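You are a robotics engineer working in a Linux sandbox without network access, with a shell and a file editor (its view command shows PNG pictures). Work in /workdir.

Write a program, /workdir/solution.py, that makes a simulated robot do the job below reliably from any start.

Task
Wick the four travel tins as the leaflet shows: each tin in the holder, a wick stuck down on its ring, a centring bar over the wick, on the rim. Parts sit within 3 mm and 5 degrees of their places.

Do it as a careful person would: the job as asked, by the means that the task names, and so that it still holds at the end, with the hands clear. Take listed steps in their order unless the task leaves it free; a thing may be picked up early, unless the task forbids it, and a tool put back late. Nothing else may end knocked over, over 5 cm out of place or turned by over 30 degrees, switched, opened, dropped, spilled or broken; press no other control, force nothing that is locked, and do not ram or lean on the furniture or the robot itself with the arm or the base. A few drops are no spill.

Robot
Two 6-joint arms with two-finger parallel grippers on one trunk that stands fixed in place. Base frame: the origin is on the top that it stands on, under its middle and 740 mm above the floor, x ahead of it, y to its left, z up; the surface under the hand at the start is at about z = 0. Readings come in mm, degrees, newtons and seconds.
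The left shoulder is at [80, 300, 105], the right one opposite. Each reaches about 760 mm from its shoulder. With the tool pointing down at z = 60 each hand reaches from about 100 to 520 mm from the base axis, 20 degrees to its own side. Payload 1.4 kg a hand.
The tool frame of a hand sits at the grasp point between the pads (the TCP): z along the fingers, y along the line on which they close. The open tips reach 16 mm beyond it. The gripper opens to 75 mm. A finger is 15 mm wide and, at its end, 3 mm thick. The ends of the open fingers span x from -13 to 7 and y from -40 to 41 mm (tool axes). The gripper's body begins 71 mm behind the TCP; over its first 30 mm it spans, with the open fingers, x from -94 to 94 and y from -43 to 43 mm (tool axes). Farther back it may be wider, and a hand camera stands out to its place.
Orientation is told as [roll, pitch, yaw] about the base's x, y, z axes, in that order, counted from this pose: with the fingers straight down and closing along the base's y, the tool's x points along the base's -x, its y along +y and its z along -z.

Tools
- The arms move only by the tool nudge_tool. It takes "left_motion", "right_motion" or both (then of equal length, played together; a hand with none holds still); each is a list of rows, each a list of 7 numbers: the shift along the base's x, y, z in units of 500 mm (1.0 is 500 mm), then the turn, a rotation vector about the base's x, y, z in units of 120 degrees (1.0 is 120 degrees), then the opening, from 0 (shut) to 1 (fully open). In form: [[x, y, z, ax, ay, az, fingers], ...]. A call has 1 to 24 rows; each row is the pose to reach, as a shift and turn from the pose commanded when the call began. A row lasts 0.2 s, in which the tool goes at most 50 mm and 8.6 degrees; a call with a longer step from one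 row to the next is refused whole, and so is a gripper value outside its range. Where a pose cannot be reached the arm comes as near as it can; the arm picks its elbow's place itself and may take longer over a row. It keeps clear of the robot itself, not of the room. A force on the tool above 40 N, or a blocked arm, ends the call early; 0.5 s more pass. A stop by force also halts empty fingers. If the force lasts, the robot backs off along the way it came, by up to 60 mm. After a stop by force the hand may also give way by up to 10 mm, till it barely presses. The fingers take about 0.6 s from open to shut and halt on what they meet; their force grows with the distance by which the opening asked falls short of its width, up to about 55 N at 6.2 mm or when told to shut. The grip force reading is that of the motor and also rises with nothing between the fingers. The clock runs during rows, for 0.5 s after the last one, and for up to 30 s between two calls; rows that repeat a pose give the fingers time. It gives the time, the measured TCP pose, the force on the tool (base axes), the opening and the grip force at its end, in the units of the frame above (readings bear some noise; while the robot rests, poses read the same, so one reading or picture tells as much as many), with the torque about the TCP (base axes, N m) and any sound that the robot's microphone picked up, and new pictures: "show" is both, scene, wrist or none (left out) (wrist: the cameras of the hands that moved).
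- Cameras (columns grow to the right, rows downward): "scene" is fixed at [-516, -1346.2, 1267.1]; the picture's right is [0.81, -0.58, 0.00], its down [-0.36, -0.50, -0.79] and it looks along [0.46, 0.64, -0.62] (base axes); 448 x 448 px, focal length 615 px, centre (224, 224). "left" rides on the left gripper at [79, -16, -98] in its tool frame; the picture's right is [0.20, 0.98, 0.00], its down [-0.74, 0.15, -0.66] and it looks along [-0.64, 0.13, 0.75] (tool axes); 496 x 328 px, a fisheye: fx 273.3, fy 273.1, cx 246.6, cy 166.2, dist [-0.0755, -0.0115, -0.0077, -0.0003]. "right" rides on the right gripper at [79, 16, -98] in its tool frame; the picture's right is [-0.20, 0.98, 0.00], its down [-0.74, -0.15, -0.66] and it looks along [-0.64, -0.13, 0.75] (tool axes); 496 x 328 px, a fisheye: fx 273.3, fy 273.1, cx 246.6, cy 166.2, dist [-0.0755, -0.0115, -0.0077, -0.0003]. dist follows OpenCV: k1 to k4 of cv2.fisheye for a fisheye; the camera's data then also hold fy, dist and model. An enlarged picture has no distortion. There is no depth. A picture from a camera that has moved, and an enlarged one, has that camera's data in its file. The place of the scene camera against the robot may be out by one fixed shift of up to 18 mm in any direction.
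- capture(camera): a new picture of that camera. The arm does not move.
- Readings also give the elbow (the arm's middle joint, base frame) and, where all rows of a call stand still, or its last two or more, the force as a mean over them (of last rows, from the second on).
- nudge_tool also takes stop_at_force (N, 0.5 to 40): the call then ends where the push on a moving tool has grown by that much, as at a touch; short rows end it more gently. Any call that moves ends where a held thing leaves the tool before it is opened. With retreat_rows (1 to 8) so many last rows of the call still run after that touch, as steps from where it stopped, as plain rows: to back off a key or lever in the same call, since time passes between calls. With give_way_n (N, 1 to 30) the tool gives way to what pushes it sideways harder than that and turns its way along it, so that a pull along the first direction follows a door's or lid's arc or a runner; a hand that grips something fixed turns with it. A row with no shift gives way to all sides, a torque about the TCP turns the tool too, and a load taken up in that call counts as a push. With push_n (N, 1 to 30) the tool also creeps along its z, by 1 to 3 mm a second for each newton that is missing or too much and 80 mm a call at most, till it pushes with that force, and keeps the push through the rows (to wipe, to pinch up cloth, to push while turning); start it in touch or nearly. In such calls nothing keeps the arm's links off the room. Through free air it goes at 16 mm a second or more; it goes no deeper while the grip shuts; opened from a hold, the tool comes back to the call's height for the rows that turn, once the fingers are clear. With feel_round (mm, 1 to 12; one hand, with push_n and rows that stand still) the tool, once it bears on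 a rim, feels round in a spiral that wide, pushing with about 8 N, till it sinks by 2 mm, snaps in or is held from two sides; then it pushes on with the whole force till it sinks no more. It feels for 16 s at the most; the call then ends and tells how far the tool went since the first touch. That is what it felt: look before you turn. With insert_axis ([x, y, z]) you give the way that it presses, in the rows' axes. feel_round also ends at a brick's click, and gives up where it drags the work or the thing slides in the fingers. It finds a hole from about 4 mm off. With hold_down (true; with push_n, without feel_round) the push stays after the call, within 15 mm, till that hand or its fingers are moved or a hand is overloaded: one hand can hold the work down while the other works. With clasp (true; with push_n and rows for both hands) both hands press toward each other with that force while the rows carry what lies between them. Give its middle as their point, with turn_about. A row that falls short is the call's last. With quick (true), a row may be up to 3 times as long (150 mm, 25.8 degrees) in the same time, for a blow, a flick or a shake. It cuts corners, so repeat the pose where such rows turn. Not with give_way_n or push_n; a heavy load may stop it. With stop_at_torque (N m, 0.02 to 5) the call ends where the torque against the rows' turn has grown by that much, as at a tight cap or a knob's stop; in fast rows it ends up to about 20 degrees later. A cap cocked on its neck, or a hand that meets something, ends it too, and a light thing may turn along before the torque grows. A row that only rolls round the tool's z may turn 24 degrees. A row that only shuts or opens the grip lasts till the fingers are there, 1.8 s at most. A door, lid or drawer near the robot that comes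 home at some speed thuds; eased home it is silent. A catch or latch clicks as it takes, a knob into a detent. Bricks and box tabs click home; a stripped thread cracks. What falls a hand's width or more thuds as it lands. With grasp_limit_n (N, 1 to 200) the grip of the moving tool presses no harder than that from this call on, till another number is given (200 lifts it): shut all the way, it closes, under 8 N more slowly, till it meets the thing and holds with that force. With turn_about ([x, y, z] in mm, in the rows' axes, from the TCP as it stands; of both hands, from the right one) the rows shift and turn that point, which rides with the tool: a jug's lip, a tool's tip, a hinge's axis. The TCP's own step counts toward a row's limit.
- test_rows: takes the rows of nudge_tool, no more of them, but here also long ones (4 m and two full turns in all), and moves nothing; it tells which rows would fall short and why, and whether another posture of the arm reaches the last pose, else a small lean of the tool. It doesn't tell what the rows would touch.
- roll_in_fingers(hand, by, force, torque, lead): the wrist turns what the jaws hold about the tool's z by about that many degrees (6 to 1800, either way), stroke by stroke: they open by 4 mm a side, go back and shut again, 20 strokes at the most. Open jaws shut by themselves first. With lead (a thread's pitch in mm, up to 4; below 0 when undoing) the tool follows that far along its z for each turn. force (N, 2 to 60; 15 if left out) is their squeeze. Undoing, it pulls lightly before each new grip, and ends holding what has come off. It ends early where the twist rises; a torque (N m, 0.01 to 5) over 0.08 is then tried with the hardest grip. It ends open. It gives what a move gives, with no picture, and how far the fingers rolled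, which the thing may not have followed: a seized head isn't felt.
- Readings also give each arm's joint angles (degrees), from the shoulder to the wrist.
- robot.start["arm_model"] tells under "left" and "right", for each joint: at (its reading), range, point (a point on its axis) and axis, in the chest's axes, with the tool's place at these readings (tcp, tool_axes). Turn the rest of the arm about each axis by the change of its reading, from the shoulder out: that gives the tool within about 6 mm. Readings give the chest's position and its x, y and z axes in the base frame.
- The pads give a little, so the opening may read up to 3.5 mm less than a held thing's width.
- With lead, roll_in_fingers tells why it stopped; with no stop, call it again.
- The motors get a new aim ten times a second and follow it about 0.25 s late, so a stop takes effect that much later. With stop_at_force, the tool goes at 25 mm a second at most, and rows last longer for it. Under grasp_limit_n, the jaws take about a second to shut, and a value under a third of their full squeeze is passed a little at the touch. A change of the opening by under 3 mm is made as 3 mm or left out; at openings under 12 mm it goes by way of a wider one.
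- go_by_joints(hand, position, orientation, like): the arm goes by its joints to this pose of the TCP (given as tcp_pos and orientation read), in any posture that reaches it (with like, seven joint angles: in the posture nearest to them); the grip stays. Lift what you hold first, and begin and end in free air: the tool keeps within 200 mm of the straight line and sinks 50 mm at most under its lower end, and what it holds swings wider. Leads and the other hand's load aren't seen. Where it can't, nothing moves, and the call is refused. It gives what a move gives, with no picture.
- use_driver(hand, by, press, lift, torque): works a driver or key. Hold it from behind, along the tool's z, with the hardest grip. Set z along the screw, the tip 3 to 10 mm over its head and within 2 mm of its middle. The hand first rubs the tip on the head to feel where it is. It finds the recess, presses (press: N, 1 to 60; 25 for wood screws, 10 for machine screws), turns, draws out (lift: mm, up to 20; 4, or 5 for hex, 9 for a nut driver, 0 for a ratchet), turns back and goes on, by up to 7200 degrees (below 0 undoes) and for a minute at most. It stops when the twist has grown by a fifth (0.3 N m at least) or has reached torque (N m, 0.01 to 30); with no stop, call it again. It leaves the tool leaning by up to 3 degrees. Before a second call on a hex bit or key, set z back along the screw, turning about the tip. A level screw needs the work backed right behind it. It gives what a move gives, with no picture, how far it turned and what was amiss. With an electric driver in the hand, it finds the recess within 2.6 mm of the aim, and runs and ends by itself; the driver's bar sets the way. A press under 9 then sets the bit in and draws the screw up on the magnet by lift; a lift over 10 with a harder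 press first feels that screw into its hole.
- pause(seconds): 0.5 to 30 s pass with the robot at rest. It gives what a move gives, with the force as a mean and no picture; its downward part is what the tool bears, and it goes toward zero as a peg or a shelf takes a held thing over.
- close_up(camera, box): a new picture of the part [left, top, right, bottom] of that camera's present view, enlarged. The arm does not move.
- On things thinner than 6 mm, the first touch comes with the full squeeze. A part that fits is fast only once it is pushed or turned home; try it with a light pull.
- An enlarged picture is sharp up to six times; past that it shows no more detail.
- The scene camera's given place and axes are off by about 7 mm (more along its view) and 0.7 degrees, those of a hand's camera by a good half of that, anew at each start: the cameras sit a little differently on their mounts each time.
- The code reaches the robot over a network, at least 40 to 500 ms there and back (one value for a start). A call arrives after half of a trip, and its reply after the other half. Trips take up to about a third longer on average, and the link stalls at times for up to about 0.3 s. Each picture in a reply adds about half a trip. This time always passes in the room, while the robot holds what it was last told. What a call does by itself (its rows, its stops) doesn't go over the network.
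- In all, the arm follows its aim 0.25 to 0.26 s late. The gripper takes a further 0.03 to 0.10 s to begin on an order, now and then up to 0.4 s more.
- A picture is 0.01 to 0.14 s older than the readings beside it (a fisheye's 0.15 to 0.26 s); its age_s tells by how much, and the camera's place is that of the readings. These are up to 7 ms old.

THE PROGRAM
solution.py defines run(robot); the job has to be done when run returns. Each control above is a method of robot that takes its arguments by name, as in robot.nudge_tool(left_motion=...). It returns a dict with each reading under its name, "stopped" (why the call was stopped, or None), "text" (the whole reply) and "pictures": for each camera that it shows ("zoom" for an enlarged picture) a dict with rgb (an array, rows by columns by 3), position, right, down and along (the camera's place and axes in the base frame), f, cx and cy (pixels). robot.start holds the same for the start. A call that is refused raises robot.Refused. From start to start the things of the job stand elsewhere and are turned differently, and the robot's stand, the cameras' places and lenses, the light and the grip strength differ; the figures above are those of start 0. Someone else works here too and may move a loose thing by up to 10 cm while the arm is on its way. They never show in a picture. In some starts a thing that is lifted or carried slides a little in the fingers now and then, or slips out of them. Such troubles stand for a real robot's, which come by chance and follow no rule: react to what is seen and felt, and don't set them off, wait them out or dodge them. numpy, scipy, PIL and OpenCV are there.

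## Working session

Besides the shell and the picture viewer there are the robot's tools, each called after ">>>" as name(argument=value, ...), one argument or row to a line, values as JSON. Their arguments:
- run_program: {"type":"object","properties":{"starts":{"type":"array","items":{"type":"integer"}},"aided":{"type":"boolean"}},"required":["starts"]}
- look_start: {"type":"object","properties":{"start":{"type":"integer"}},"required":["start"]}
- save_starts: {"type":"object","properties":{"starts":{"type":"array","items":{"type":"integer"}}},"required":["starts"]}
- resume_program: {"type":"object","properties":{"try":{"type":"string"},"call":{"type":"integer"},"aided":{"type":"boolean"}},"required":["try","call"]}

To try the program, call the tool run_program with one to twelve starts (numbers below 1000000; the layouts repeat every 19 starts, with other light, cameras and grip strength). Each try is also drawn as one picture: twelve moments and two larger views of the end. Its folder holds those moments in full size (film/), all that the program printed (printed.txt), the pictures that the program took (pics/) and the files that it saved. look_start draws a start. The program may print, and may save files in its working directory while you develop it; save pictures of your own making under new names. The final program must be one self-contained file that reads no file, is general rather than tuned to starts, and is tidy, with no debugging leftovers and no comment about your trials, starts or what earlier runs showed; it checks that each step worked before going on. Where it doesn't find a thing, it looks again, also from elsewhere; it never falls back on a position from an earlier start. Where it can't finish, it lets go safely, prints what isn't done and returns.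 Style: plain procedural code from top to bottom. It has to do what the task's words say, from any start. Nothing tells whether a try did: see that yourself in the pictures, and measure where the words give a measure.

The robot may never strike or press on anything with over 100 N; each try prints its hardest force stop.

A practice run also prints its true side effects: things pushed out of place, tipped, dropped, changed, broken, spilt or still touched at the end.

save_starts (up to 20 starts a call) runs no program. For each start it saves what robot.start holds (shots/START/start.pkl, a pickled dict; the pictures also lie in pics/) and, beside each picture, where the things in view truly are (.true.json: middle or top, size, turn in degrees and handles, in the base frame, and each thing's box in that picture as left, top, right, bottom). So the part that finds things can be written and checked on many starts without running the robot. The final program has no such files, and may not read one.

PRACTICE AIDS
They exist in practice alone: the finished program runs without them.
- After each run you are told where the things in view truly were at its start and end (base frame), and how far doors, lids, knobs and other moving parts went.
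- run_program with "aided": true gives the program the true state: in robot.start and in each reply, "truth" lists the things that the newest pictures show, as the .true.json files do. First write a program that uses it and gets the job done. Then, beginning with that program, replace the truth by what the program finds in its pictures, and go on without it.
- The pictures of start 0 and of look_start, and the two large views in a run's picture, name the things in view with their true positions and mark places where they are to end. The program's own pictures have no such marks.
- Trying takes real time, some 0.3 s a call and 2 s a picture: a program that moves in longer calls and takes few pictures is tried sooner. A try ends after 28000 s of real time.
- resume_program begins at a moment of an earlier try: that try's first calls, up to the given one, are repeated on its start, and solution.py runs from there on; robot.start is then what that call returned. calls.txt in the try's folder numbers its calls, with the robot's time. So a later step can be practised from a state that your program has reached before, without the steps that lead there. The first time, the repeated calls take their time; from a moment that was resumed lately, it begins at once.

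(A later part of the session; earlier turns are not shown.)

```bash
cd /workdir/dev; cat p6_steps.py
```

```text
# ---------------------------------------------------------------- looking over the table

# Poses about an arm's base: distance, angle towards the other arm, height, turn of the tool and its tilt.
OUTLOOKS = [(230, -45, 170, 85, 0), (200, -70, 170, 0, 2), (200, -35, 170, 0, 2), (200, 0, 170, 0, 2), (200, 30, 170, 0, 2),
            (210, 55, 170, 15, 2), (230, 45, 170, -85, 0), *((330, angle, 210, 0, 18) for angle in (60, 35, 10, -15, -40, -65))]
DRAWN_BACK, PARKED = (240, -20, 180, 0, 5), (240, -60, 180, 0, 5)
MOST_FAILURES = 10


def around(hand, distance, angle, height, turned, tilt):
    side = 1 if hand == "right" else -1
    return tool_pose(base_of(hand) + turn([0, 0, side * angle]) @ [distance, 0, height], side * (angle + turned), tilt)


def park(hand):
    if not ARMS[hand]["parked"]:
        travel(hand, around(hand, *PARKED))
        ARMS[hand]["parked"] = True


def survey():
    """Look over the whole table with both hands, learn the arms' errors from the holder, and find the parts."""
    views = {hand: [] for hand in HANDS}
    for hand in HANDS:
        move(hand, around(hand, *DRAWN_BACK))
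    for hand in HANDS:
        set_fingers(hand, 75)
        for outlook in [*OUTLOOKS, PARKED]:
            swing(hand, posture(hand, around(hand, *outlook))[0][0])
            if outlook != PARKED:
                views[hand].append(look(hand))
        ARMS[hand]["parked"] = True
        find_fingertips(hand, views[hand])
        calibrate(hand)
        learn_table_colour(hand, views[hand])
    every = views["left"] + views["right"]
    for view in every:
        update_camera(view)
    holders = spot_holder(every)
    if not holders:
        raise Setback("the holder was not found")
    WORLD["holder"] = holders[0][1] @ frame(rotation=turn([0, 0, -90]))
    points = apply(WORLD["holder"], np.vstack([edge[0] for edge in holder_edges()]))

    def shown(view):
        places = project(view, points)
        visible = in_picture(view, places) & (sample(colour_classes(view)[..., SEEN], places) > 0)
        return (visible * 300 / np.linalg.norm(points - view["camera"][:3, 3], axis=1)).sum()

    for view in sorted(every, key=shown, reverse=True):
        if shown(view) > 30:
            sight_holder(view)
    if not all(ARMS[hand]["views"] for hand in HANDS):
        raise Setback("the holder's edges were not made out")
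    for view in every:
        update_camera(view)
    plates = spot_plate(every)
    if not plates:
        raise Setback("the wicks' plate was not found")
    WORLD["plate"] = plates[0][1]
    for kind in KINDS:
        take_stock(kind, every)
    map_clutter(every)


def ground(places):
    """The height of what a loose thing stands on at each place."""
    blocks = np.array(blocks_of([]))
    return np.maximum(0, np.where(distances(places * [1, 1, 0], blocks) <= 0, blocks[:, -1], 0).max(-1))


def upright(pose, height):
    return frame([*pose[:2, 3], height], turn([0, 0, bearing(pose[:, 0])]))


def loose(kind):
    return [thing for thing in WORLD["things"] if thing["kind"] == kind and thing["pocket"] is None]


def new_thing(kind, pose):
    level = ground(pose[:3, 3])
    return {"kind": kind, "pose": upright(pose, level), "level": level, "pocket": None,
            "astray": False, "fallen": False, "failures": 0, "mendings": 0}


def count(kind):
    return sum(thing["kind"] == kind for thing in WORLD["things"])


def take_stock(kind, views):
    """Note the upright things of a kind that the views show and that are not yet known."""
    for _, pose in KINDS[kind]["spot"](views):
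        if count(kind) < 4 and all(np.linalg.norm((thing["pose"] - pose)[:2, 3]) > 30 for thing in others() if thing["kind"] == kind):
            WORLD["things"].append(new_thing(kind, pose))


def look_from(hand, outlooks, body=None):
    """Pictures from these poses, enlarged ones if a body of points is given."""
    park(HANDS[hand == "left"])
    set_fingers(hand, 75)
    views = []
    for outlook in outlooks:
        try:
            travel(hand, outlook)
        except Setback as setback:
            print(f"Leaving out a view: {setback}.")
            continue
        views.append(look(hand) if body is None else look_closer(hand, body))
    if len(views) < 2:
        raise Setback("a place cannot be seen from enough sides")
    return views


def examine(thing, guess):
    """Look closely from all sides for a thing that seems to lie so. Notes it and tells so, if it is there."""
    kind = thing["kind"]
    middle = apply(guess, middle_of(kind))
    views = look_from(*outlooks_round(middle), middle + cylinder(50, -20, 20))
    pose, score = find_lying(views, kind, middle, 30)
    if kind == "tin":
        pose = max(pose, pose @ frame([0, 0, TIN_HEIGHT], turn([180, 0, 0])), key=lambda pose: openness(views, pose))
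    lean, pitch = np.degrees([np.arccos(min(pose[2, 2], 1)), np.arcsin(abs(pose[2, 0]))])
    note("examined", kind, score, pose[:3, 3], lean, pitch, dict(kind=kind, pose=pose, count=len(views)))
    if score < 45:
        return False
    thing.update(pose=pose, fallen=lean > 18 or (pitch if kind == "bar" else lean) > 6)
    if not thing["fallen"]:
        floor = ground(pose[:3, 3])
        thing["level"] = floor if abs(pose[2, 3] - floor) < 5 else pose[2, 3]
        for index in waiting(kind):
            miss = apply(inverse(seat(kind, index)), pose[:3, 3])
            if np.hypot(*miss[:2]) < (23 if kind == "wick" else 5) and abs(miss[2]) < 5:
                thing.update(pocket=index, level=KINDS[kind]["seat"], off=np.inf, stuck=False)
        thing["pose"] = upright(pose, thing["level"])
    WORLD["things"].append(thing)
    return True


def search_table(kind):
    """Look all over the table for the missing things of a kind."""
    views = [view for hand in HANDS for view in look_from(hand, [around(hand, *outlook) for outlook in OUTLOOKS])]
    take_stock(kind, views)
    if count(kind) < 4:
        sightings = []
        for place in np.array(list(product((130, 390), range(-650, 651, 260), [0]))):
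            nearest = sorted(views, key=lambda view: np.linalg.norm(on_level(view, [view["cx"], 0.6 * view["cy"]], 0) - place))
            sightings.append(find_lying(nearest[:4], kind, place, 150))
        for pose, score in sorted(sightings, key=lambda sighting: -sighting[1])[:3]:
            if count(kind) < 4 and score > 20:
                examine(new_thing(kind, pose), pose)


# ---------------------------------------------------------------- taking and putting down

def size_up(hand, thing):
    """Measure a thing that stands in front of the hand, and learn from its height. Tells whether it is there."""
    guess = upright(thing["pose"], thing["level"])
    for _ in range(2):
        view = look_closer(hand, np.vstack(bodies_of(dict(thing, pose=guess))), 16)
        pose, share = measure(view, thing["kind"], guess, (5, 5, 3.5, 0.6, 0.6, 6))
        note("size_up", share, difference(pose, guess))
        if share < 0.55:
            return False
        if np.linalg.norm(pose[:3, 3] - guess[:3, 3]) < 7:
            break
        middle = np.vstack(bodies_of(dict(thing, pose=pose))).mean(0)
        levelled = seen_at(view["camera"][:3, 3], middle[None], middle[2] - pose[2, 3] + thing["level"])[0]
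        guess = upright(shifted(pose, levelled - middle), thing["level"])
    seen = inverse(view["camera"]) @ pose
    learn_from(view, np.array([0, 0, guess[2, 3] - pose[2, 3], 0, 0, 0]), np.diag([1e5, 1e5, 3, 1e5, 1e5, 1e5]))
    thing["pose"] = view["camera"] @ seen
    return True


def close_on(hand, thing):
    """Shut the fingers on a thing, which they draw to their middle."""
    set_fingers(hand, 0, grasp_limit_n=30)
    if not grips(hand, thing):
        raise Setback(f"the fingers missed the {thing['kind']}")
    thing["grip"] = inverse(true_pose(hand)) @ thing["pose"]
    if not thing["fallen"]:
        thing["grip"][1, 3] = 0
    thing["pocket"] = None
    ARMS[hand]["held"] = thing


def approach(hand, kind, tool):
    """Bring the open hand near to a pose for taking a thing, with the other hand out of the way."""
    park(HANDS[hand == "left"])
    set_fingers(hand, KINDS[kind]["opening"])
    travel(hand, backed_off(tool))


def take(hand, thing, turned, tilt):
    """Bring the fingers round a thing, measuring it on the way, and shut them."""
    kind = thing["kind"]
    ARMS[hand]["tried"][kind].append(grip_pose(kind, thing["pose"], turned, tilt))
    approach(hand, kind, ARMS[hand]["tried"][kind][-1])
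    there = size_up(hand, thing)
    for _ in range(2):
        goal = grip_pose(kind, thing["pose"], turned, tilt)
        if not there or posture(hand, np.array([goal, backed_off(goal, 40)]))[1].min() < 0:
            break
        settle(hand, backed_off(goal, 40), 3)
        move(hand, goal, stop_at_force=14)
        there = size_up(hand, thing)
        goal = grip_pose(kind, thing["pose"], turned, tilt)
        if there and np.linalg.norm(goal[:3, 3] - true_pose(hand)[:3, 3]) < 9:
            settle(hand, goal, 1.5)
            close_on(hand, thing)
            return
        move(hand, backed_off(true_pose(hand), 45))
    raise Setback(f"the {kind} is not where it was")


def lift(hand):
    tool = true_pose(hand)
    follow(hand, [reading_for(hand, pose) for pose in (shifted(tool, [0, 0, 10]), backed_off(tool, 30), backed_off(tool))])


def measure_held(view, thing):
    """Find how the thing sits in the fingers by now."""
    tool = view["camera"] @ inverse(ARMS[view["hand"]]["mount"])
    for sizes in ((1.5, 0.7, 2, 0.8, 1, 6), (5, 1, 6, 2, 10, 14)):
        pose, share = measure(view, thing["kind"], tool @ thing["grip"], sizes, pivot=tool)
        note("held", share, difference(inverse(tool) @ pose, thing["grip"]))
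        if share > 0.55:
            thing["pose"], thing["grip"] = pose, inverse(tool) @ pose
            return
    raise Setback(f"the {thing['kind']} is not seen in the fingers as it was taken")


def measure_tin(view, index, bodies):
    """The pose of the tin in a pocket, lined up with the holder, or None if it is not there."""
    guess = seat("tin", index)
    pose, share = measure(view, "tin", guess, (2.5, 2.5, 1.5, 0.5, 0.5, 0.1), bodies)
    note("tin", share, difference(pose, guess))
    return frame(pose[:3, 3], guess[:3, :3]) if share > 0.45 else None


def aim(hand, place, index, gap):
    """Bring the held thing to a gap above its place, as the hand's camera shows both. Gives the place as seen."""
    thing = ARMS[hand]["held"]
    kind = thing["kind"]
    for _ in range(3):
        points = np.vstack(bodies_of(thing))
        if index is not None and kind == "tin":
            holder = sight_holder(look(hand))
            note("holder", None if holder is None else difference(holder, WORLD["holder"]))
            place = place if holder is None else frame(seat(kind, index, holder)[:3, 3], place[:3, :3])
        elif index is not None:
            points = np.vstack([points, *bodies_of(in_pocket(index)["tin"])])
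        view = look_closer(hand, points)
        measure_held(view, thing)
        if index is not None and kind != "tin":
            tin = measure_tin(view, index, bodies_of(thing))
            if tin is not None:
                place = frame(apply(tin, [0, 0, KINDS[kind]["seat"] - POCKET_FLOOR]), place[:3, :3])
            elif gap == KINDS[kind]["gaps"][0]:
                in_pocket(index)["tin"].update(pocket=None, astray=True)
                raise Setback(f"no tin is seen under the {kind}")
        if KINDS[kind]["period"] < 180:
            place = upright(frame(place[:3, 3], thing["pose"][:3, :3]), place[2, 3])
        goal = shifted(place, [0, 0, gap]) @ inverse(thing["grip"])
        miss = difference(shifted(place, [0, 0, gap]), thing["pose"])
        note("aim", gap, miss, dict(kind=kind, pose=thing["pose"], place=place, camera=view["camera"]))
        settle(hand, goal, 2)
        if np.linalg.norm(miss) < 6:
            break
    return place


def lower(hand, place, gaps, force):
    """Ease the held thing down through these gaps, then on till it bears. Gives how far above the place it ends."""
    thing = ARMS[hand]["held"]
    for gap in gaps:
        move(hand, shifted(place, [0, 0, gap]) @ inverse(thing["grip"]))
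    note("crept", difference(thing["pose"], place))
    for beyond in (4, 6, 8):
        reply = move(hand, shifted(place, [0, 0, -beyond]) @ inverse(thing["grip"]), stop_at_force=force)
        height = thing["pose"][2, 3] - place[2, 3]
        note("lower", bool(reply["stopped"]), difference(thing["pose"], place), reply[hand + "_wrist_force"])
        if reply["stopped"] and (height < 3.5 or beyond > 4):
            break
    return height


def let_go(hand):
    thing, ARMS[hand]["held"] = ARMS[hand]["held"], None
    set_fingers(hand, KINDS[thing["kind"]]["opening"])
    move(hand, backed_off(true_pose(hand)))


def stick_down(hand):
    """Press the held wick's tab on. Tells whether the force showed that it bears."""
    for _ in range(4):
        force = play(hand, [shifted(read_pose(hand), [0, 0, -2])] * 3)[hand + "_wrist_force"]
        note("stick", force)
        if force[2] > 7:
            return True
    return False


def inspect(hand, thing, index):
    """Look whether a thing is in a pocket in front of the hand. If so, note it there, and what share of the tolerance it is off."""
    kind = thing["kind"]
    place = seat(kind, index)
    if kind == "tin":
        holder = sight_holder(look(hand))
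        place = place if holder is None else seat(kind, index, holder)
    near = np.linalg.norm(thing["pose"][:3, 3] - place[:3, 3]) < 8
    thing["pose"] = upright(thing["pose"] if near else place, place[2, 3])
    view = look_closer(hand, np.vstack([*bodies_of(thing), apply(seat("tin", index), KINDS["tin"]["bodies"][0])]))
    if kind != "tin":
        tin = measure_tin(view, index, bodies_of(thing))
        place = place if tin is None else shifted(tin, [0, 0, KINDS[kind]["seat"] - POCKET_FLOOR])
    for angle in range(0, KINDS[kind]["period"], 20):
        guess = upright(thing["pose"], place[2, 3]) @ frame(rotation=turn([0, 0, angle]))
        pose, share = measure(view, kind, guess, (2, 2, 1.5 if kind == "tin" else 0.3, 2, 2, 6))
        miss = apply(inverse(place), pose[:3, 3])
        lean = np.degrees(np.arccos(min(1, pose[:3, 2] @ place[:3, 2])))
        twist = wrap(bearing(pose[:, 0]) - bearing(place[:, 0]), 180) if kind == "bar" else 0
        note("sits", share, miss, lean, twist, dict(kind=kind, pose=pose, place=place, camera=view["camera"]))
        if share > 0.55:
            off = max(np.hypot(*miss[:2]) / 3, abs(miss[2]) / 5, lean / 5, abs(twist) / 5)
            thing.update(pose=pose, pocket=index, level=KINDS[kind]["seat"], off=off, stuck=False)
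            return True
    thing["pocket"] = None
    return False


def bring_over(hand, index):
    """Carry the held thing to its pocket, and line it up high above its place."""
    thing = ARMS[hand]["held"]
    high = KINDS[thing["kind"]]["gaps"][0]
    place = best_putting(hand, seat(thing["kind"], index), index, high)
    travel(hand, shifted(place, [0, 0, high]) @ inverse(thing["grip"]))
    return aim(hand, place, index, high)


def put_in(hand, place, index):
    """Put the held thing in its place in a pocket, from above it."""
    thing = ARMS[hand]["held"]
    kind = thing["kind"]
    _, low, entry = KINDS[kind]["gaps"]
    for _ in range(4):
        move(hand, shifted(place, [0, 0, low]) @ inverse(thing["grip"]), stop_at_force=8)
        place = aim(hand, place, index, low)
        if lower(hand, place, range(low - 2, entry - 1, -2), 8) < 4 or kind == "wick":
            stuck = kind == "wick" and stick_down(hand)
            let_go(hand)
            if not inspect(hand, thing, index):
                raise Setback(f"the {kind} is not seen in its place")
            thing["stuck"] = stuck
            return
    raise Setback(f"the {kind} does not go into its place")


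def put_down(hand, pose):
    """Set the held thing down at a pose outside the pockets."""
    thing = ARMS[hand]["held"]
    place = best_putting(hand, pose, None, 50)
    travel(hand, shifted(place, [0, 0, 50]) @ inverse(thing["grip"]))
    lower(hand, aim(hand, place, None, 12), [], 5)
    thing["level"] = pose[2, 3]
    let_go(hand)


def transfer(hand, thing, turned, tilt, pose, index):
    """Take a thing and put it in a pocket, or without one at a pose on the table."""
    inside = thing["pocket"] is not None
    thing["astray"] = True
    take(hand, thing, turned, tilt)
    if not inside:
        lift(hand)
    if index is None:
        put_down(hand, pose)
    else:
        put_in(hand, best_putting(hand, pose, index, 0) if inside else bring_over(hand, index), index)
    thing["astray"] = False


def set_down(hand):
    """Let the held thing go on bare table, a wick from just above it so that it does not stick."""
    tool = best_release(hand)
    note("release", tool[:3, 3], (tool @ ARMS[hand]["held"]["grip"])[:3, 2].round(2).tolist(), tool[2, :3].round(2).tolist())
    travel(hand, shifted(tool, [0, 0, 50]))
    settle(hand, shifted(tool, [0, 0, 14]), 2)
    move(hand, shifted(tool, [0, 0, 7 if ARMS[hand]["held"]["kind"] == "wick" else 1]), stop_at_force=6)
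    let_go(hand)


def right(hand, thing, tool):
    """Take a fallen thing and set it down nearer to upright."""
    kind = thing["kind"]
    thing["astray"] = True
    ARMS[hand]["tried"][kind].append(tool)
    approach(hand, kind, tool)
    settle(hand, backed_off(tool, 40), 3)
    view = look_closer(hand, np.vstack(bodies_of(thing)), 16)
    shift, score = level_shift(view, thing)
    note("shift", shift, score)
    if score < 20:
        raise Setback(f"the {kind} is not where it was")
    thing["pose"], tool = shifted(thing["pose"], shift), shifted(tool, shift)
    settle(hand, backed_off(tool, 25), 1.5)
    if not move(hand, shifted(tool, [0, 0, -1]), stop_at_force=10)["stopped"]:
        settle(hand, shifted(tool, [0, 0, -1]), 2)
    note("reached", difference(true_pose(hand), tool))
    if np.linalg.norm((true_pose(hand) - tool)[:3, 3]) > 8:
        move(hand, backed_off(true_pose(hand), 40))
        raise Setback(f"the fingers do not get round the {kind}")
    close_on(hand, thing)
    outward = unit(apply(tool, [0, 0, 10]) - apply(thing["pose"], middle_of(kind))) * (thing["pose"][2, 2] > 0.3)
    for step in (15 * unit(outward + [0, 0, 1.5]), [0, 0, 45]):
        move(hand, shifted(true_pose(hand), step), 15)
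    set_down(hand)


# ---------------------------------------------------------------- the job

def free_hands():
    """Set down what is held, and draw the fingers back from the work."""
    for hand in HANDS:
        thing = ARMS[hand]["held"]
        if thing:
            kind = thing["kind"]
            rise = KINDS[kind]["seat"] + KINDS[kind]["gaps"][0] - thing["pose"][2, 3]
            move(hand, shifted(true_pose(hand), [0, 0, max(rise, 0)]))
            set_down(hand)
        elif ARMS[hand]["opening"] == 0:
            set_fingers(hand, min(75, WORLD["now"][hand + "_opening"] + 30))
            move(hand, backed_off(true_pose(hand), 30))


def waiting(kind):
    """The pockets whose turn it is for this kind of thing."""
    before = list(KINDS)[:list(KINDS).index(kind)]
    return [index for index in range(4) if kind not in in_pocket(index) and all(each in in_pocket(index) for each in before)]


def find_again(thing):
    """Look for a thing that went astray, first in a pocket that it was over, then round about."""
    kind, place = thing["kind"], thing["pose"][:3, 3]
    thing.update(pocket=None, astray=False, fallen=False, failures=thing["failures"] + 1)
    for index in waiting(kind):
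        if np.linalg.norm((pocket(index) - place)[:2]) < 45:
            hand, _, turned, tilt, pose, _ = plan_mending(dict(thing, pose=seat(kind, index), pocket=index))
            approach(hand, kind, grip_pose(kind, pose, turned, tilt))
            if inspect(hand, thing, index) and thing["off"] < 2:
                return
    thing["pocket"] = None
    WORLD["things"] = others(thing)
    pose, score = find_lying(look_from(*outlooks_round(place)), kind, place, 150)
    note("sighted", kind, score, pose[:3, 3])
    examine(thing, pose)


def needs_mending(thing):
    if thing["pocket"] is None or thing["mendings"] > 3:
        return False
    if thing["kind"] == "wick":
        return not thing["stuck"]
    return thing["off"] > (0.57 if thing["kind"] == "bar" and thing["mendings"] < 3 else 0.8)


def next_plan(kind):
    for thing in WORLD["things"]:
        if thing["kind"] == kind and needs_mending(thing):
            thing["mendings"] += 1
            return plan_mending(thing)
    things = [thing for thing in loose(kind) if not thing["fallen"] and thing["failures"] < MOST_FAILURES]
    return plan_transfer(kind, things, waiting(kind)) if waiting(kind) and things else None


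def next_step(searches):
    """Do what comes next in the leaflet's order, or look for its parts. Tells whether there was anything to do."""
    free_hands()
    for thing in [thing for thing in WORLD["things"] if thing["astray"]]:
        find_again(thing)
    for kind in KINDS:
        for thing in (thing for thing in loose(kind) if thing["fallen"] and thing["failures"] < MOST_FAILURES):
            plan = plan_righting(thing)
            note("RIGHT", kind, plan and (plan[0], plan[1][:3, 3], plan[1][2, :3].round(2).tolist(), apply(inverse(thing["pose"]) @ plan[1], [0, 0, 10])))
            if plan:
                right(plan[0], thing, plan[1])
                return True
        plan = next_plan(kind)
        if plan:
            note("PLAN", kind, plan[0], plan[1]["pose"][:2, 3], *plan[2:4], plan[4][:2, 3], plan[5])
            transfer(*plan)
            return True
        if waiting(kind) and count(kind) < 4 and searches[kind] < 2:
            searches[kind] += 1
            search_table(kind)
            return True
    return False


def withdraw():
    """Let go of whatever is held, and take the hands away."""
    for _ in range(3):
        try:
            free_hands()
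            for hand in HANDS:
                park(hand)
            return
        except Setback as setback:
            print(f"Trying again: {setback}.")


def report():
    faults = []
    for index in range(4):
        things = in_pocket(index)
        faults += [f"pocket {index + 1} has no {kind}" for kind in KINDS if kind not in things]
        faults += [f"the {kind} in pocket {index + 1} may be off its place" for kind in things if things[kind]["off"] > 1]
        if "wick" in things and not things["wick"]["stuck"]:
            faults.append(f"the wick in pocket {index + 1} may not be stuck down")
    print("Not done: " + "; ".join(faults) + "." if faults else "All four tins are wicked.")


def run(robot):
    WORLD.update(robot=robot, now=robot.start, things=[], plate=frame([0, 0, -1000]))
    for hand in HANDS:
        set_up_arm(hand)
    for _ in range(3):
        try:
            survey()
            break
        except Setback as setback:
            print(f"Trying again: {setback}.")
    else:
        print("Not done: the holder was not found, and nothing was moved.")
        return
    note("STOCK", [len(loose(kind)) for kind in KINDS])
    searches = dict.fromkeys(KINDS, 0)
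    for _ in range(70):
        try:
            if not next_step(searches):
                break
        except Setback as setback:
            print(f"Trying again: {setback}.")
    withdraw()
    report()
```

```bash
cd /workdir/dev; cat p5_plan.py; cat p4_measure.py
```

```text
# ---------------------------------------------------------------- planning

TURNS, TILTS = np.arange(0, 360, 15), np.array([-20, -10, 0, 6, 11, 17, 23, 29, 35])
LEANS = np.array([frame(rotation=turn([side, 0, 0])) @ tool_pose([0, 0, 0], 0, tilt)
                  for side in (-55, -40, -25, -12, 0, 12, 25, 40, 55) for tilt in range(-60, 61, 5)])
NO_WAY, DETOUR = 1000.0, 60.0


def hand_balls(hand, opening):
    """Balls (x, y, z, radius) in the tool's frame that the hand fills."""
    finger = [(2, 2, 13, 3), (-1, 3, 3, 6), (-5, 6, -10, 10), (-11, 10, -28, 17), (-18, 14, -48, 23), (-25, 15, -62, 27)]
    balls = [(x, side * (opening / 2 + y), z, radius) for x, y, z, radius in finger for side in (-1, 1)]
    balls += [(x, side * 18, -92, 31) for x in (-20, -65) for side in (-1, 1)]
    return np.array(balls + [(-44, 0, -135, 40), (-44, 0, -175, 45), (35, 0, -105, 25), (*ARMS[hand]["mount"][:2, 3], -105, 30)])


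def leaning_balls(hand, kind):
    """The hand's balls with the room that it needs over the table when it leans far."""
    back = [(-88, side * 26, -58, 16) for side in (-1, 1)]
    return np.vstack([hand_balls(hand, KINDS[kind]["opening"]), back]) * [1, 1, 1, 1.25]


def blocks_of(things):
    """What stands on the table, as rows of x, y, yaw, half length, half width, rounding and top."""
    placed = [(WORLD["holder"], (45, 195, 0, HOLDER_TOP)), (WORLD["plate"], (100, 30, 0, PLATE_TOP))]
    placed += [(thing["pose"], block) for thing in things if not thing["fallen"] for block in KINDS[thing["kind"]]["blocks"]]
    blocks = [(*pose[:2, 3], bearing(pose[:, 0]), *block[:3], pose[2, 3] + block[3]) for pose, block in placed]
    for body in (body for thing in things if thing["fallen"] for body in bodies_of(thing)):
        middle, (length, width), yaw = cv2.minAreaRect(body[:, :2].astype(np.float32))
        blocks.append((*middle, yaw, length / 2, width / 2, 0, body[:, 2].max()))
    return blocks


def distances(points, blocks):
    """From each point to each block."""
    x, y, yaw, length, width, rounding, top = np.array(blocks).T
    east, north = points[..., :1] - x, points[..., 1:2] - y
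    along = abs(east * np.cos(np.radians(yaw)) + north * np.sin(np.radians(yaw))) - length
    across = abs(north * np.cos(np.radians(yaw)) - east * np.sin(np.radians(yaw))) - width
    beside = np.hypot(np.maximum(along, 0), np.maximum(across, 0)) - rounding
    above = points[..., 2:] - top
    return np.hypot(np.maximum(beside, 0), np.maximum(above, 0)) + np.minimum(np.maximum(beside, above), 0)


def map_clutter(views):
    """Note how far each place lies from what is neither bare table nor a part of the job."""
    grid, shares = top_view(views, 0, cell=5)
    known = distances(grid, blocks_of(WORLD["things"])).min(-1) < 14
    other = (shares[..., SEEN] - shares[..., GREEN] > 0.6) & ~known
    other = cv2.morphologyEx(other.astype(np.uint8), cv2.MORPH_OPEN, np.ones((11, 11), np.uint8)) > 0
    WORLD["clutter"] = 5 * (distance_transform_edt(~other) - distance_transform_edt(other))
    WORLD["seen"] = shares[..., SEEN]


def from_map(name, points):
    cells = (points[..., :2] - TABLE_MIDDLE + TABLE_HALF) / 5
    return map_coordinates(WORLD[name], np.moveaxis(cells, -1, 0), order=1, mode="nearest")


def crowding(hand, poses, balls, things):
    """For each tool pose a cost for coming near to anything, and the least clearance."""
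    points = balls[:, :3] @ poses[:, :3, :3].transpose(0, 2, 1) + poses[:, None, :3, 3]
    other = HANDS[hand == "left"]
    robot = [(*base_of(hand)[:2], 0, 0, 0, 53, 135), (*base_of(other)[:2], 0, 0, 0, 65, 450),
             (*(base_of(hand) + base_of(other))[:2] / 2 - [60, 0], 0, 0, 0, 50, 600)]
    clear = (distances(points, blocks_of(things) + robot) - balls[:, 3:]).min(1)
    beside = from_map("clutter", points) - balls[:, 3]
    clear = np.c_[clear, (beside + points[..., 2] / 2.7).min(1) - 3]
    cost = np.square(np.maximum(0, 20 - clear)).sum(1) / 8 + np.maximum(0, 25 - beside.min(1)) / 6
    return cost, clear.min(1)


def lowest(poses, balls):
    """For each tool pose, the height of the lowest point of these balls."""
    return (poses[:, 2, :3] @ balls[:, :3].T + poses[:, 2, 3:] - balls[:, 3]).min(1)


def pose_costs(hand, tools, shifts, opening, things):
    """A cost for each tool pose, by its joint limits and its clearance there and at some shifts from there."""
    poses = np.array([tools] * len(shifts))
    for row, shift in zip(poses, shifts):
        row[:, :3, 3] += shift
    angles, margin = posture(hand, poses.reshape(-1, 4, 4))
    cost, clear = crowding(hand, poses.reshape(-1, 4, 4), hand_balls(hand, opening), things)
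    cost += np.square(np.maximum(0, 9 - margin)) / 2 + np.square(angles[:, 5] / 40) + NO_WAY * ((margin < 2) | (clear < 0))
    return cost.reshape(len(shifts), -1).max(0)


def grip_pose(kind, pose, turned, tilt):
    """The tool's pose on an upright thing. Unless in line with a bar, the fingers stay above its arms."""
    tips = KINDS[kind]["tips"] if turned % KINDS[kind]["period"] == 0 else ARM_TOP + 2
    pads = tips + 8 * np.cos(np.radians(tilt)) + 6 * abs(np.sin(np.radians(tilt)))
    return tool_pose(pose[:3, 3] + [0, 0, pads], bearing(pose[:, 0]) + turned, tilt) @ frame([0, 0, -8])


def backed_off(tool, by=52):
    return tool @ frame([0, 0, -by])


def staleness(hand, kind, tools):
    """For each tool pose, a cost for the times that this hand has gone for such a thing in about that way."""
    return sum(15 * (np.linalg.norm((tools - tool)[:, :3, 3], axis=1) < 25) * (tools[:, :3, 1] @ tool[:3, 1] > 0.7)
               for tool in ARMS[hand]["tried"][kind])


def grip_costs(hand, kind, pose, things, gap=0):
    """Costs of all turns and tilts of the tool on a thing at this pose, which is carried to or from a gap above it."""
    if np.linalg.norm(pose[:3, 3] - base_of(hand)) > 640:
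        return np.full((len(TURNS), len(TILTS)), NO_WAY)
    tools = np.array([grip_pose(kind, pose, turned, tilt) for turned in TURNS for tilt in TILTS])
    shifts = [0, -52 * tools[:, :3, 2], [0, 0, max(gap, 12)]]
    costs = pose_costs(hand, tools, shifts, KINDS[kind]["opening"], things) + staleness(hand, kind, tools)
    for neighbour in (thing for thing in things if thing["kind"] == kind == "wick"):
        apart = neighbour["pose"][:3, 3] - pose[:3, 3]
        costs += 25 * ((abs(tools[:, :3, 1] @ apart) < 20) & (np.linalg.norm(apart) < 70))
    return costs.reshape(len(TURNS), len(TILTS))


def best_grip(kind, taking, putting):
    """The cost, turn and tilt of the best grip for both taking a thing and putting it down, in any of its like turns."""
    like = range(0, len(TURNS), KINDS[kind]["period"] // 15)
    costs = taking + np.min([np.roll(putting, step, 0) for step in like], 0) + np.square((TILTS - KINDS[kind]["tilt"]) / 5)
    costs += 8 * (TURNS % KINDS[kind]["period"] > 0)[:, None]
    turned, tilt = np.unravel_index(costs.argmin(), costs.shape)
    return costs[turned, tilt], TURNS[turned], TILTS[tilt]


def others(thing=None, index=None):
    """All things but this one and those in this pocket."""
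    return [each for each in WORLD["things"] if each is not thing and (index is None or each["pocket"] != index)]


def seat(kind, index, holder=None):
    """The pose that a thing is to have in a pocket."""
    return (WORLD["holder"] if holder is None else holder) @ frame([0, (index - 1.5) * POCKET_PITCH, KINDS[kind]["seat"]])


def plan_transfer(kind, things, pockets):
    """Choose the next thing and its pocket. Gives the hand, the thing, the turn and tilt of the grip, and the pose and pocket to go to."""
    taking = [{hand: grip_costs(hand, kind, thing["pose"], others(thing)) for hand in HANDS} for thing in things]
    putting = [{hand: grip_costs(hand, kind, seat(kind, index), others(index=index), KINDS[kind]["gaps"][0]) for hand in HANDS}
               for index in pockets]
    plans = [[min((*best_grip(kind, take[hand], put[hand]), hand) for hand in HANDS) for put in putting] for take in taking]
    costs = np.array([[plan[0] for plan in row] for row in plans]) + [[10 * thing["failures"]] for thing in things]
    pairs = sorted(zip(*linear_sum_assignment(np.minimum(costs, 2 * DETOUR))), key=lambda pair: costs[pair])
    for row, column in pairs:
        cost, turned, tilt, hand = plans[row][column]
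        if cost > DETOUR and kind != "wick":
            detour = plan_detour(things[row], taking[row], putting[column])
            if detour[0] + DETOUR / 2 < min(cost, NO_WAY):
                return detour[1:]
        if cost < NO_WAY:
            return hand, things[row], turned, tilt, seat(kind, pockets[column]), pockets[column]
    return None


def plan_mending(thing):
    """The plan for taking hold of a thing that sits wrongly in its pocket."""
    kind, index = thing["kind"], thing["pocket"]
    _, turned, tilt, hand = min((*best_grip(kind, *(grip_costs(hand, kind, pose, others(index=index))
                                                    for pose in (thing["pose"], seat(kind, index)))), hand) for hand in HANDS)
    return hand, thing, turned, tilt, seat(kind, index), index


def free_places(thing, hands):
    """Poses on bare table for setting a thing down, those handiest to these hands first."""
    places = np.array([(x, y, 0.0) for x in range(100, 480, 20) for y in range(-600, 600, 20)])
    room = np.minimum(distances(places, blocks_of(others(thing))).min(1), from_map("clutter", places) - 20)
    cost = sum(np.square((np.linalg.norm(places - base_of(hand), axis=1) - 310) / 60) for hand in hands)
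    cost += np.square(np.maximum(0, 85 - room) / 10)
    cost += NO_WAY * ((room < 50) | (from_map("seen", places) < 0.9))
    poses = []
    while not poses or (cost.min() < NO_WAY and len(poses) < 3):
        place = places[cost.argmin()]
        poses.append(frame(place, turn([0, 0, bearing(place - base_of(hands[-1]))])))
        cost[np.linalg.norm(places - place, axis=1) < 70] = np.inf
    return poses


def plan_detour(thing, taking, putting):
    """The best plan for setting a thing down on the way, to be taken anew; its cost comes first."""
    kind, plans = thing["kind"], [(NO_WAY,)]
    for giver in (hand for hand in HANDS if taking[hand].min() < NO_WAY):
        taker = min(HANDS, key=lambda hand: best_grip(kind, 0, putting[hand])[0])
        for pose in free_places(thing, (giver, taker)):
            cost, turned, tilt = best_grip(kind, taking[giver], grip_costs(giver, kind, pose, others(thing), 40))
            cost += best_grip(kind, grip_costs(taker, kind, pose, others(thing)), putting[taker])[0]
            plans.append((cost, giver, thing, turned, tilt, pose, None))
    return min(plans, key=lambda plan: plan[0])


def best_putting(hand, pose, index, gap):
    """Of the like turns of a pose, the one in which the hand can best put down what it holds."""
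    thing = ARMS[hand]["held"]
    poses = np.array([pose @ frame(rotation=turn([0, 0, angle])) for angle in range(0, 360, KINDS[thing["kind"]]["period"])])
    tools = poses @ inverse(thing["grip"])
    costs = pose_costs(hand, tools, [0, -52 * tools[:, :3, 2], [0, 0, gap]], KINDS[thing["kind"]]["opening"], others(thing, index))
    if costs.min() > 1.5 * NO_WAY:
        raise Setback(f"the {thing['kind']} cannot be put down as it is held")
    return poses[costs.argmin()]


def release_costs(hand, kind, grips):
    """For each grip and each lean of the tool, a cost for setting a thing down so, and the tool's height for it."""
    ups = LEANS[:, 2, :3]
    body = np.vstack(KINDS[kind]["bodies"]) @ grips[:, :3, :3].transpose(0, 2, 1) + grips[:, None, :3, 3]
    touching = -(body @ ups.T).min(1)
    heights = np.maximum(touching, -lowest(LEANS, leaning_balls(hand, kind)))
    lean = np.degrees(np.arccos(np.clip(grips[:, :3, 2] @ ups.T, -1, 1)))
    if kind == "bar":
        lean += np.maximum(0, abs(grips[:, :3, 0] @ ups.T) - 0.2) * lean
    return 20 * lean / SHAPES[kind]["topples"] + np.square((heights - touching) / 4) + 25 * (1 + ups[:, 2]), heights


def plan_righting(thing):
    """The hand and the tool's pose for taking a fallen thing so that it can be stood up, or None."""
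    kind, plans = thing["kind"], []
    tools = thing["pose"] @ np.array([pads @ tool_pose([0, 0, 0], turned, tilt) @ frame([0, 0, -depth])
                                      for pads, depth, turns, most in SHAPES[kind]["holds"]
                                      for turned in turns for tilt in range(-most, most + 1, 10)])
    tools = tools[(tools[:, 2, 2] < -0.6) & (abs(tools[:, 2, 1]) < 0.8)]
    for hand in HANDS if len(tools) else ():
        balls = leaning_balls(hand, kind)
        tips = balls[:2, :3] @ tools[:, :3, :3].transpose(0, 2, 1) + tools[:, None, :3, 3]
        rise = np.maximum(0, (ground(tips) + 3.5 - tips[..., 2]).max(1))
        raised = np.array([shifted(tool, [0, 0, min(by, 5)]) for tool, by in zip(tools, rise)])
        costs = pose_costs(hand, raised, [0, -52 * tools[:, :3, 2]], KINDS[kind]["opening"], others(thing)) / 2 + staleness(hand, kind, raised)
        costs += NO_WAY * (lowest(raised, balls) < -0.5) + np.minimum(rise, 5) + 40 * np.square(tools[:, 2, 1]) + 25 * (1 + tools[:, 2, 2])
        costs += release_costs(hand, kind, np.linalg.inv(raised) @ thing["pose"])[0].min(1)
        plans.append((costs.min(), hand, raised[costs.argmin()]))
    plans = [plan for plan in plans if plan[0] < NO_WAY / 2]
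    return min(plans, key=lambda plan: plan[0])[1:] if plans else None


def best_release(hand):
    """The tool's pose for setting the held thing down on bare table: upright, or else nearly, its top not away from the arm."""
    thing = ARMS[hand]["held"]
    kind, plans = thing["kind"], []
    (costs,), (heights,) = release_costs(hand, kind, thing["grip"][None])
    places = free_places(thing, [hand])
    for lean in np.argsort(costs)[:12]:
        offset = apply(LEANS[lean] @ thing["grip"], middle_of(kind))
        tools = np.array([place @ frame(rotation=turn([0, 0, heading])) @ shifted(LEANS[lean], [*-offset[:2], heights[lean]])
                          for place in places for heading in TURNS])
        total = costs[lean] + pose_costs(hand, tools, [0, -52 * tools[:, :3, 2], [0, 0, 50]], KINDS[kind]["opening"], others(thing))
        total += 40 * np.maximum(0, ((tools @ thing["grip"])[:, :3, 2] * unit(tools[:, :3, 3] - base_of(hand)))[:, :2].sum(1))
        plans.append((total.min(), tools[total.argmin()]))
    return min(plans, key=lambda plan: plan[0])[1]


def outlooks_round(place):
    """The hand whose camera can best see a place from all sides, and up to four poses for that."""
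    rounds = []
    headings, tilts = np.array(list(product(TURNS, (-5, 5, 15, 25, 40)))).T
    tools = np.array([tool_pose([*place[:2], 15], heading, tilt) @ frame([40, 0, -160]) for heading, tilt in zip(headings, tilts)])
    for hand in HANDS:
        costs = pose_costs(hand, tools, [0], 75, others()) + np.square((tilts - 8) / 7)
        chosen, total = [], 0
        while len(chosen) < 4 and costs.min() < NO_WAY:
            chosen.append(costs.argmin())
            total += costs.min()
            costs = costs + np.maximum(0, 75 - abs(wrap(headings - headings[chosen[-1]])))
        outlooks = sorted(tools[chosen], key=lambda tool: posture(hand, tool)[0][0, 5])
        total += NO_WAY * (4 - len(chosen)) + 20 * ARMS[hand]["parked"] + np.linalg.norm(place - base_of(hand)) / 3
        rounds.append((total, hand, outlooks))
    return min(rounds, key=lambda each: each[0])[1:]


def swing(hand, angles):
    """Go to these joint readings, turning all joints evenly."""
    start = read_angles(hand)
    poses = forward(hand, np.linspace(start, angles, 9))[0]
    steps = np.array([difference(*pair) for pair in zip(poses[1:], poses)])
    count = 8 * max(np.linalg.norm(steps[:, :3], axis=1).max() / 36, np.linalg.norm(steps[:, 3:], axis=1).max() / 7)
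    follow(hand, forward(hand, np.linspace(start, angles, int(count) + 2)[1:])[0])


def drawn_in(hand, pose, height, pull):
    """Joint readings for a pose that is raised to a height and pulled towards the middle of the arm's reach."""
    out = (pose[:3, 3] - base_of(hand)) * [1, 1, 0]
    shift = unit(out) * np.clip(270 - np.linalg.norm(out), -pull, pull) + [0, 0, max(0, height - pose[2, 3])]
    limits = ARMS[hand]["range"]
    return np.clip(posture(hand, shifted(pose, shift))[0][0], limits[:, 0] + 2.5, limits[:, 1] - 2.5)


def travel(hand, goal):
    """Go to a pose by the best of several routes over what stands on the table."""
    arm = ARMS[hand]
    arm["parked"] = False
    balls = hand_balls(hand, WORLD["now"][hand + "_opening"])
    if arm["held"]:
        load = apply(arm["held"]["grip"], np.vstack(KINDS[arm["held"]["kind"]]["bodies"]))
        balls = np.vstack([balls, np.c_[load, np.ones(len(load))]])
    start, end = read_angles(hand), drawn_in(hand, goal, 0, 0)
    routes = [[start, end]]
    for height in (0, 105, 150, 205):
        first, last = ([drawn_in(hand, pose, height, pull) for pull in (0, 50, 150)] for pose in (true_pose(hand), goal))
        routes += [[start, a, *corner, b, end] for a in first for b in last
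                   for corner in ([], [np.r_[a[0], b[1:]]], [np.r_[b[0], a[1:]]])]

    def route_cost(route):
        counts = [int(abs(b - a).max() / 2.5) + 2 for a, b in zip(route, route[1:])]
        angles = np.vstack([np.linspace(a, b, count) for a, b, count in zip(route, route[1:], counts)])
        poses = true_poses(hand, angles, arm["errors"])
        cost, clear = crowding(hand, poses, balls, others(arm["held"]))
        cost += np.square(np.maximum(0, 48 - lowest(poses, balls))) / 8 + np.maximum(0, 38 - angles[:, 2]) + 200 * (clear < 4)
        steps = np.linalg.norm(np.diff(poses[:, :3, 3], axis=0), axis=1) + np.linalg.norm(np.diff(poses[:, :3, 0], axis=0), axis=1) * 80
        return steps @ (2 + cost[1:]) + 60 * len(route)

    for angles in min(routes, key=route_cost)[1:]:
        if abs(angles - read_angles(hand)).max() > 1:
            swing(hand, angles)
        if abs(angles - read_angles(hand)).max() > 15:
            raise Setback(f"the {hand} arm was held up on its way")


# ---------------------------------------------------------------- measuring things closely

def tin_edges(eye):
    """The edges of a tin that an eye at this place of the tin's frame sees."""
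    rim = circle([0, 0, TIN_HEIGHT], TIN_RADIUS, 96, RIM_EDGE)
    far = unit(rim[0][:, :2]) @ unit(eye[:2]) < -0.7
    edges = [only(rim, ~far), (*only(rim, far)[:2], ANY_EDGE)]
    for ring in (circle([0, 0, TIN_FLOOR], RING_OUTSIDE, 32, DARK_EDGE), circle([0, 0, TIN_FLOOR], RING_INSIDE, 32, LIGHT_EDGE)):
        edges.append(only(ring, np.hypot(*seen_at(eye, ring[0], TIN_HEIGHT).T[:2]) < TIN_RADIUS - 2))
    return edges


def flank_edges(eye, radius, low, high, count, look_as):
    """The two sides of an upright rod."""
    side = radius * unit(np.cross([0, 0, 1], eye))
    return [line(side + [0, 0, low], side + [0, 0, high], count, look_as), line([0, 0, high] - side, [0, 0, low] - side, count, look_as)]


def tip_edge(eye):
    """The rounded end of a wick."""
    centre = np.array([0, 0, WICK_LENGTH - WICK_RADIUS])
    side = unit(np.cross([0, 0, 1], eye - centre))
    up = np.cross(unit(eye - centre), side)
    angle = np.linspace(-0.8, 0.8, 7)[:, None]
    return centre + WICK_RADIUS * (up * np.cos(angle) + side * np.sin(angle)), side * np.cos(angle) - up * np.sin(angle), ANY_EDGE


def wick_edges(eye):
    tab = circle([0, 0, TAB_TOP], TAB_RADIUS, 64, ANY_EDGE)
    facing = unit(tab[0][:, :2]) @ unit(eye[:2])
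    return [only(tab, (facing < 0.5) & (facing > -0.95)), tip_edge(eye), *flank_edges(eye, WICK_RADIUS, 10, WICK_LENGTH - 4, 24, ANY_EDGE)]


def seen_at(eye, points, height):
    """Where the lines of sight through these points pass a height."""
    return points + (eye - points) * (height - points[:, 2:]) / (eye[2] - points[:, 2:])


def bar_edges(eye):
    """The outline of a bar, and the top of its hub."""
    top = circle([0, 0, BAR_HEIGHT], HUB_RADIUS, 40, ANY_EDGE)
    far = top[0][:, :2] @ eye[:2] < HUB_RADIUS ** 2
    edges = [only(top, ~far & (np.arange(40) % 2 == 0)), circle([0, 0, BAR_HEIGHT], HOLE_RADIUS, 10, DARK_EDGE)]
    for edge in [(*only(top, far)[:2], ORANGE_EDGE), *flank_edges(eye, HUB_RADIUS, ARM_TOP, BAR_HEIGHT, 6, ORANGE_EDGE)]:
        edges.append(only(edge, abs(seen_at(eye, edge[0], ARM_TOP - 1)[:, 1]) > ARM_HALF_WIDTH + 2))
    for points, tangents, look_as in rectangle(ARM_LENGTH, ARM_HALF_WIDTH, ARM_TOP, 1.6, ORANGE_EDGE):
        facing = (eye - points[0]) @ np.cross(tangents[0], [0, 0, 1])
        if facing > 0 and abs(tangents[0, 1]) > 0.5:
            points[:, 2] = 0
        elif facing > 10:
            look_as = WOOD_EDGE
        hub = np.min([np.hypot(*seen_at(eye, points, height).T[:2]) for height in np.linspace(ARM_TOP, BAR_HEIGHT, 6)], 0)
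        edges.append(only((points, tangents, look_as), hub > HUB_RADIUS + 2))
    return edges


def box(half_x, half_y, low, high):
    return np.array([(a * half_x, b * half_y, z) for a in (-1, 0, 1) for b in (-1, 1) for z in (low, high)])


# For each kind of thing: its edges and convex bodies; the blocks that it fills (half length, half width, rounding, height);
# the opening to take it with and the widths read on it; the height of the fingertips on it and the tool's best tilt;
# the turn that leaves it the same; its height in a pocket; and the gaps over that place to arrive at, to aim from and to be in by.
KINDS = {
    "tin": {"edges": tin_edges, "spot": spot_tins, "bodies": [cylinder(TIN_RADIUS, 0, TIN_HEIGHT)],
            "blocks": [(0, 0, TIN_RADIUS, TIN_HEIGHT)], "opening": 75, "width": (50, 61), "tips": 15, "tilt": 5,
            "period": 15, "seat": POCKET_FLOOR, "gaps": (52, 17, 9)},
    "wick": {"edges": wick_edges, "spot": spot_wicks,
             "bodies": [cylinder(TAB_RADIUS, 0, TAB_TOP, 8), *(cylinder(WICK_RADIUS, z, z + 22.5, 3) for z in (0, 22.5, 45, 67.5))],
             "blocks": [(0, 0, 3, WICK_LENGTH)], "opening": 24, "width": (0.6, 4), "tips": 53, "tilt": 11,
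             "period": 15, "seat": POCKET_FLOOR + TIN_FLOOR, "gaps": (55, 8, 0)},
    "bar": {"edges": bar_edges, "spot": spot_bars,
            "bodies": [box(ARM_LENGTH, ARM_HALF_WIDTH, 0, ARM_TOP), cylinder(HUB_RADIUS, 0, BAR_HEIGHT, 8)],
            "blocks": [(ARM_LENGTH, ARM_HALF_WIDTH, 0, ARM_TOP), (0, 0, HUB_RADIUS, BAR_HEIGHT)], "opening": 36, "width": (14.5, 20),
            "tips": 4.5, "tilt": 5, "period": 180, "seat": POCKET_FLOOR + TIN_HEIGHT - LIP_DEPTH, "gaps": (72, 13, 5)},
}


def bodies_of(thing):
    return [apply(thing["pose"], body) for body in KINDS[thing["kind"]]["bodies"]]


def in_pocket(index):
    """The things that have been put in a pocket, by their kind."""
    return {thing["kind"]: thing for thing in WORLD["things"] if thing["pocket"] == index}


def measure(view, kind, guess, sizes, bodies=(), pivot=None):
    """A thing's pose in a view and the share of its edges found, from a guess and the doubt in it (mm and degrees, about a pivot)."""
    pivot = frame(guess[:3, 3]) if pivot is None else pivot
    to_pivot, from_pivot = inverse(view["camera"]) @ pivot, inverse(pivot) @ guess

    def placing(change):
        return to_pivot @ frame(change[:3], turn(change[3:])) @ from_pivot

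    def edges_at(change):
        return KINDS[kind]["edges"](inverse(placing(change))[:3, 3])

    hidden = hand_mask(view) | outline_mask(view, bodies)
    scale = view["f"] / np.linalg.norm(placing(np.zeros(6))[:3, 3])
    starts = np.random.default_rng(0).normal(size=(int(60 * sizes[0] ** 2), 6)) * sizes
    rough = rough_fits(view, edges_at(np.zeros(6)), np.array([placing(start) for start in starts]), 1.2 * scale)
    reaches = [max(3, round(scale * reach)) for reach in (2.5, 1.6, 1, 0.7, 0.5, 0.5)]
    fits = [fit_shape(view, edges_at(start), placing, np.diag(np.square(sizes)), reaches, hidden, start)
            for start in [np.zeros(6), *starts[np.argsort(-rough)[:4]]]]
    change, _, agree, share = max(fits, key=lambda fit: fit[2])
    return view["camera"] @ placing(change), share if agree >= 25 else 0
```

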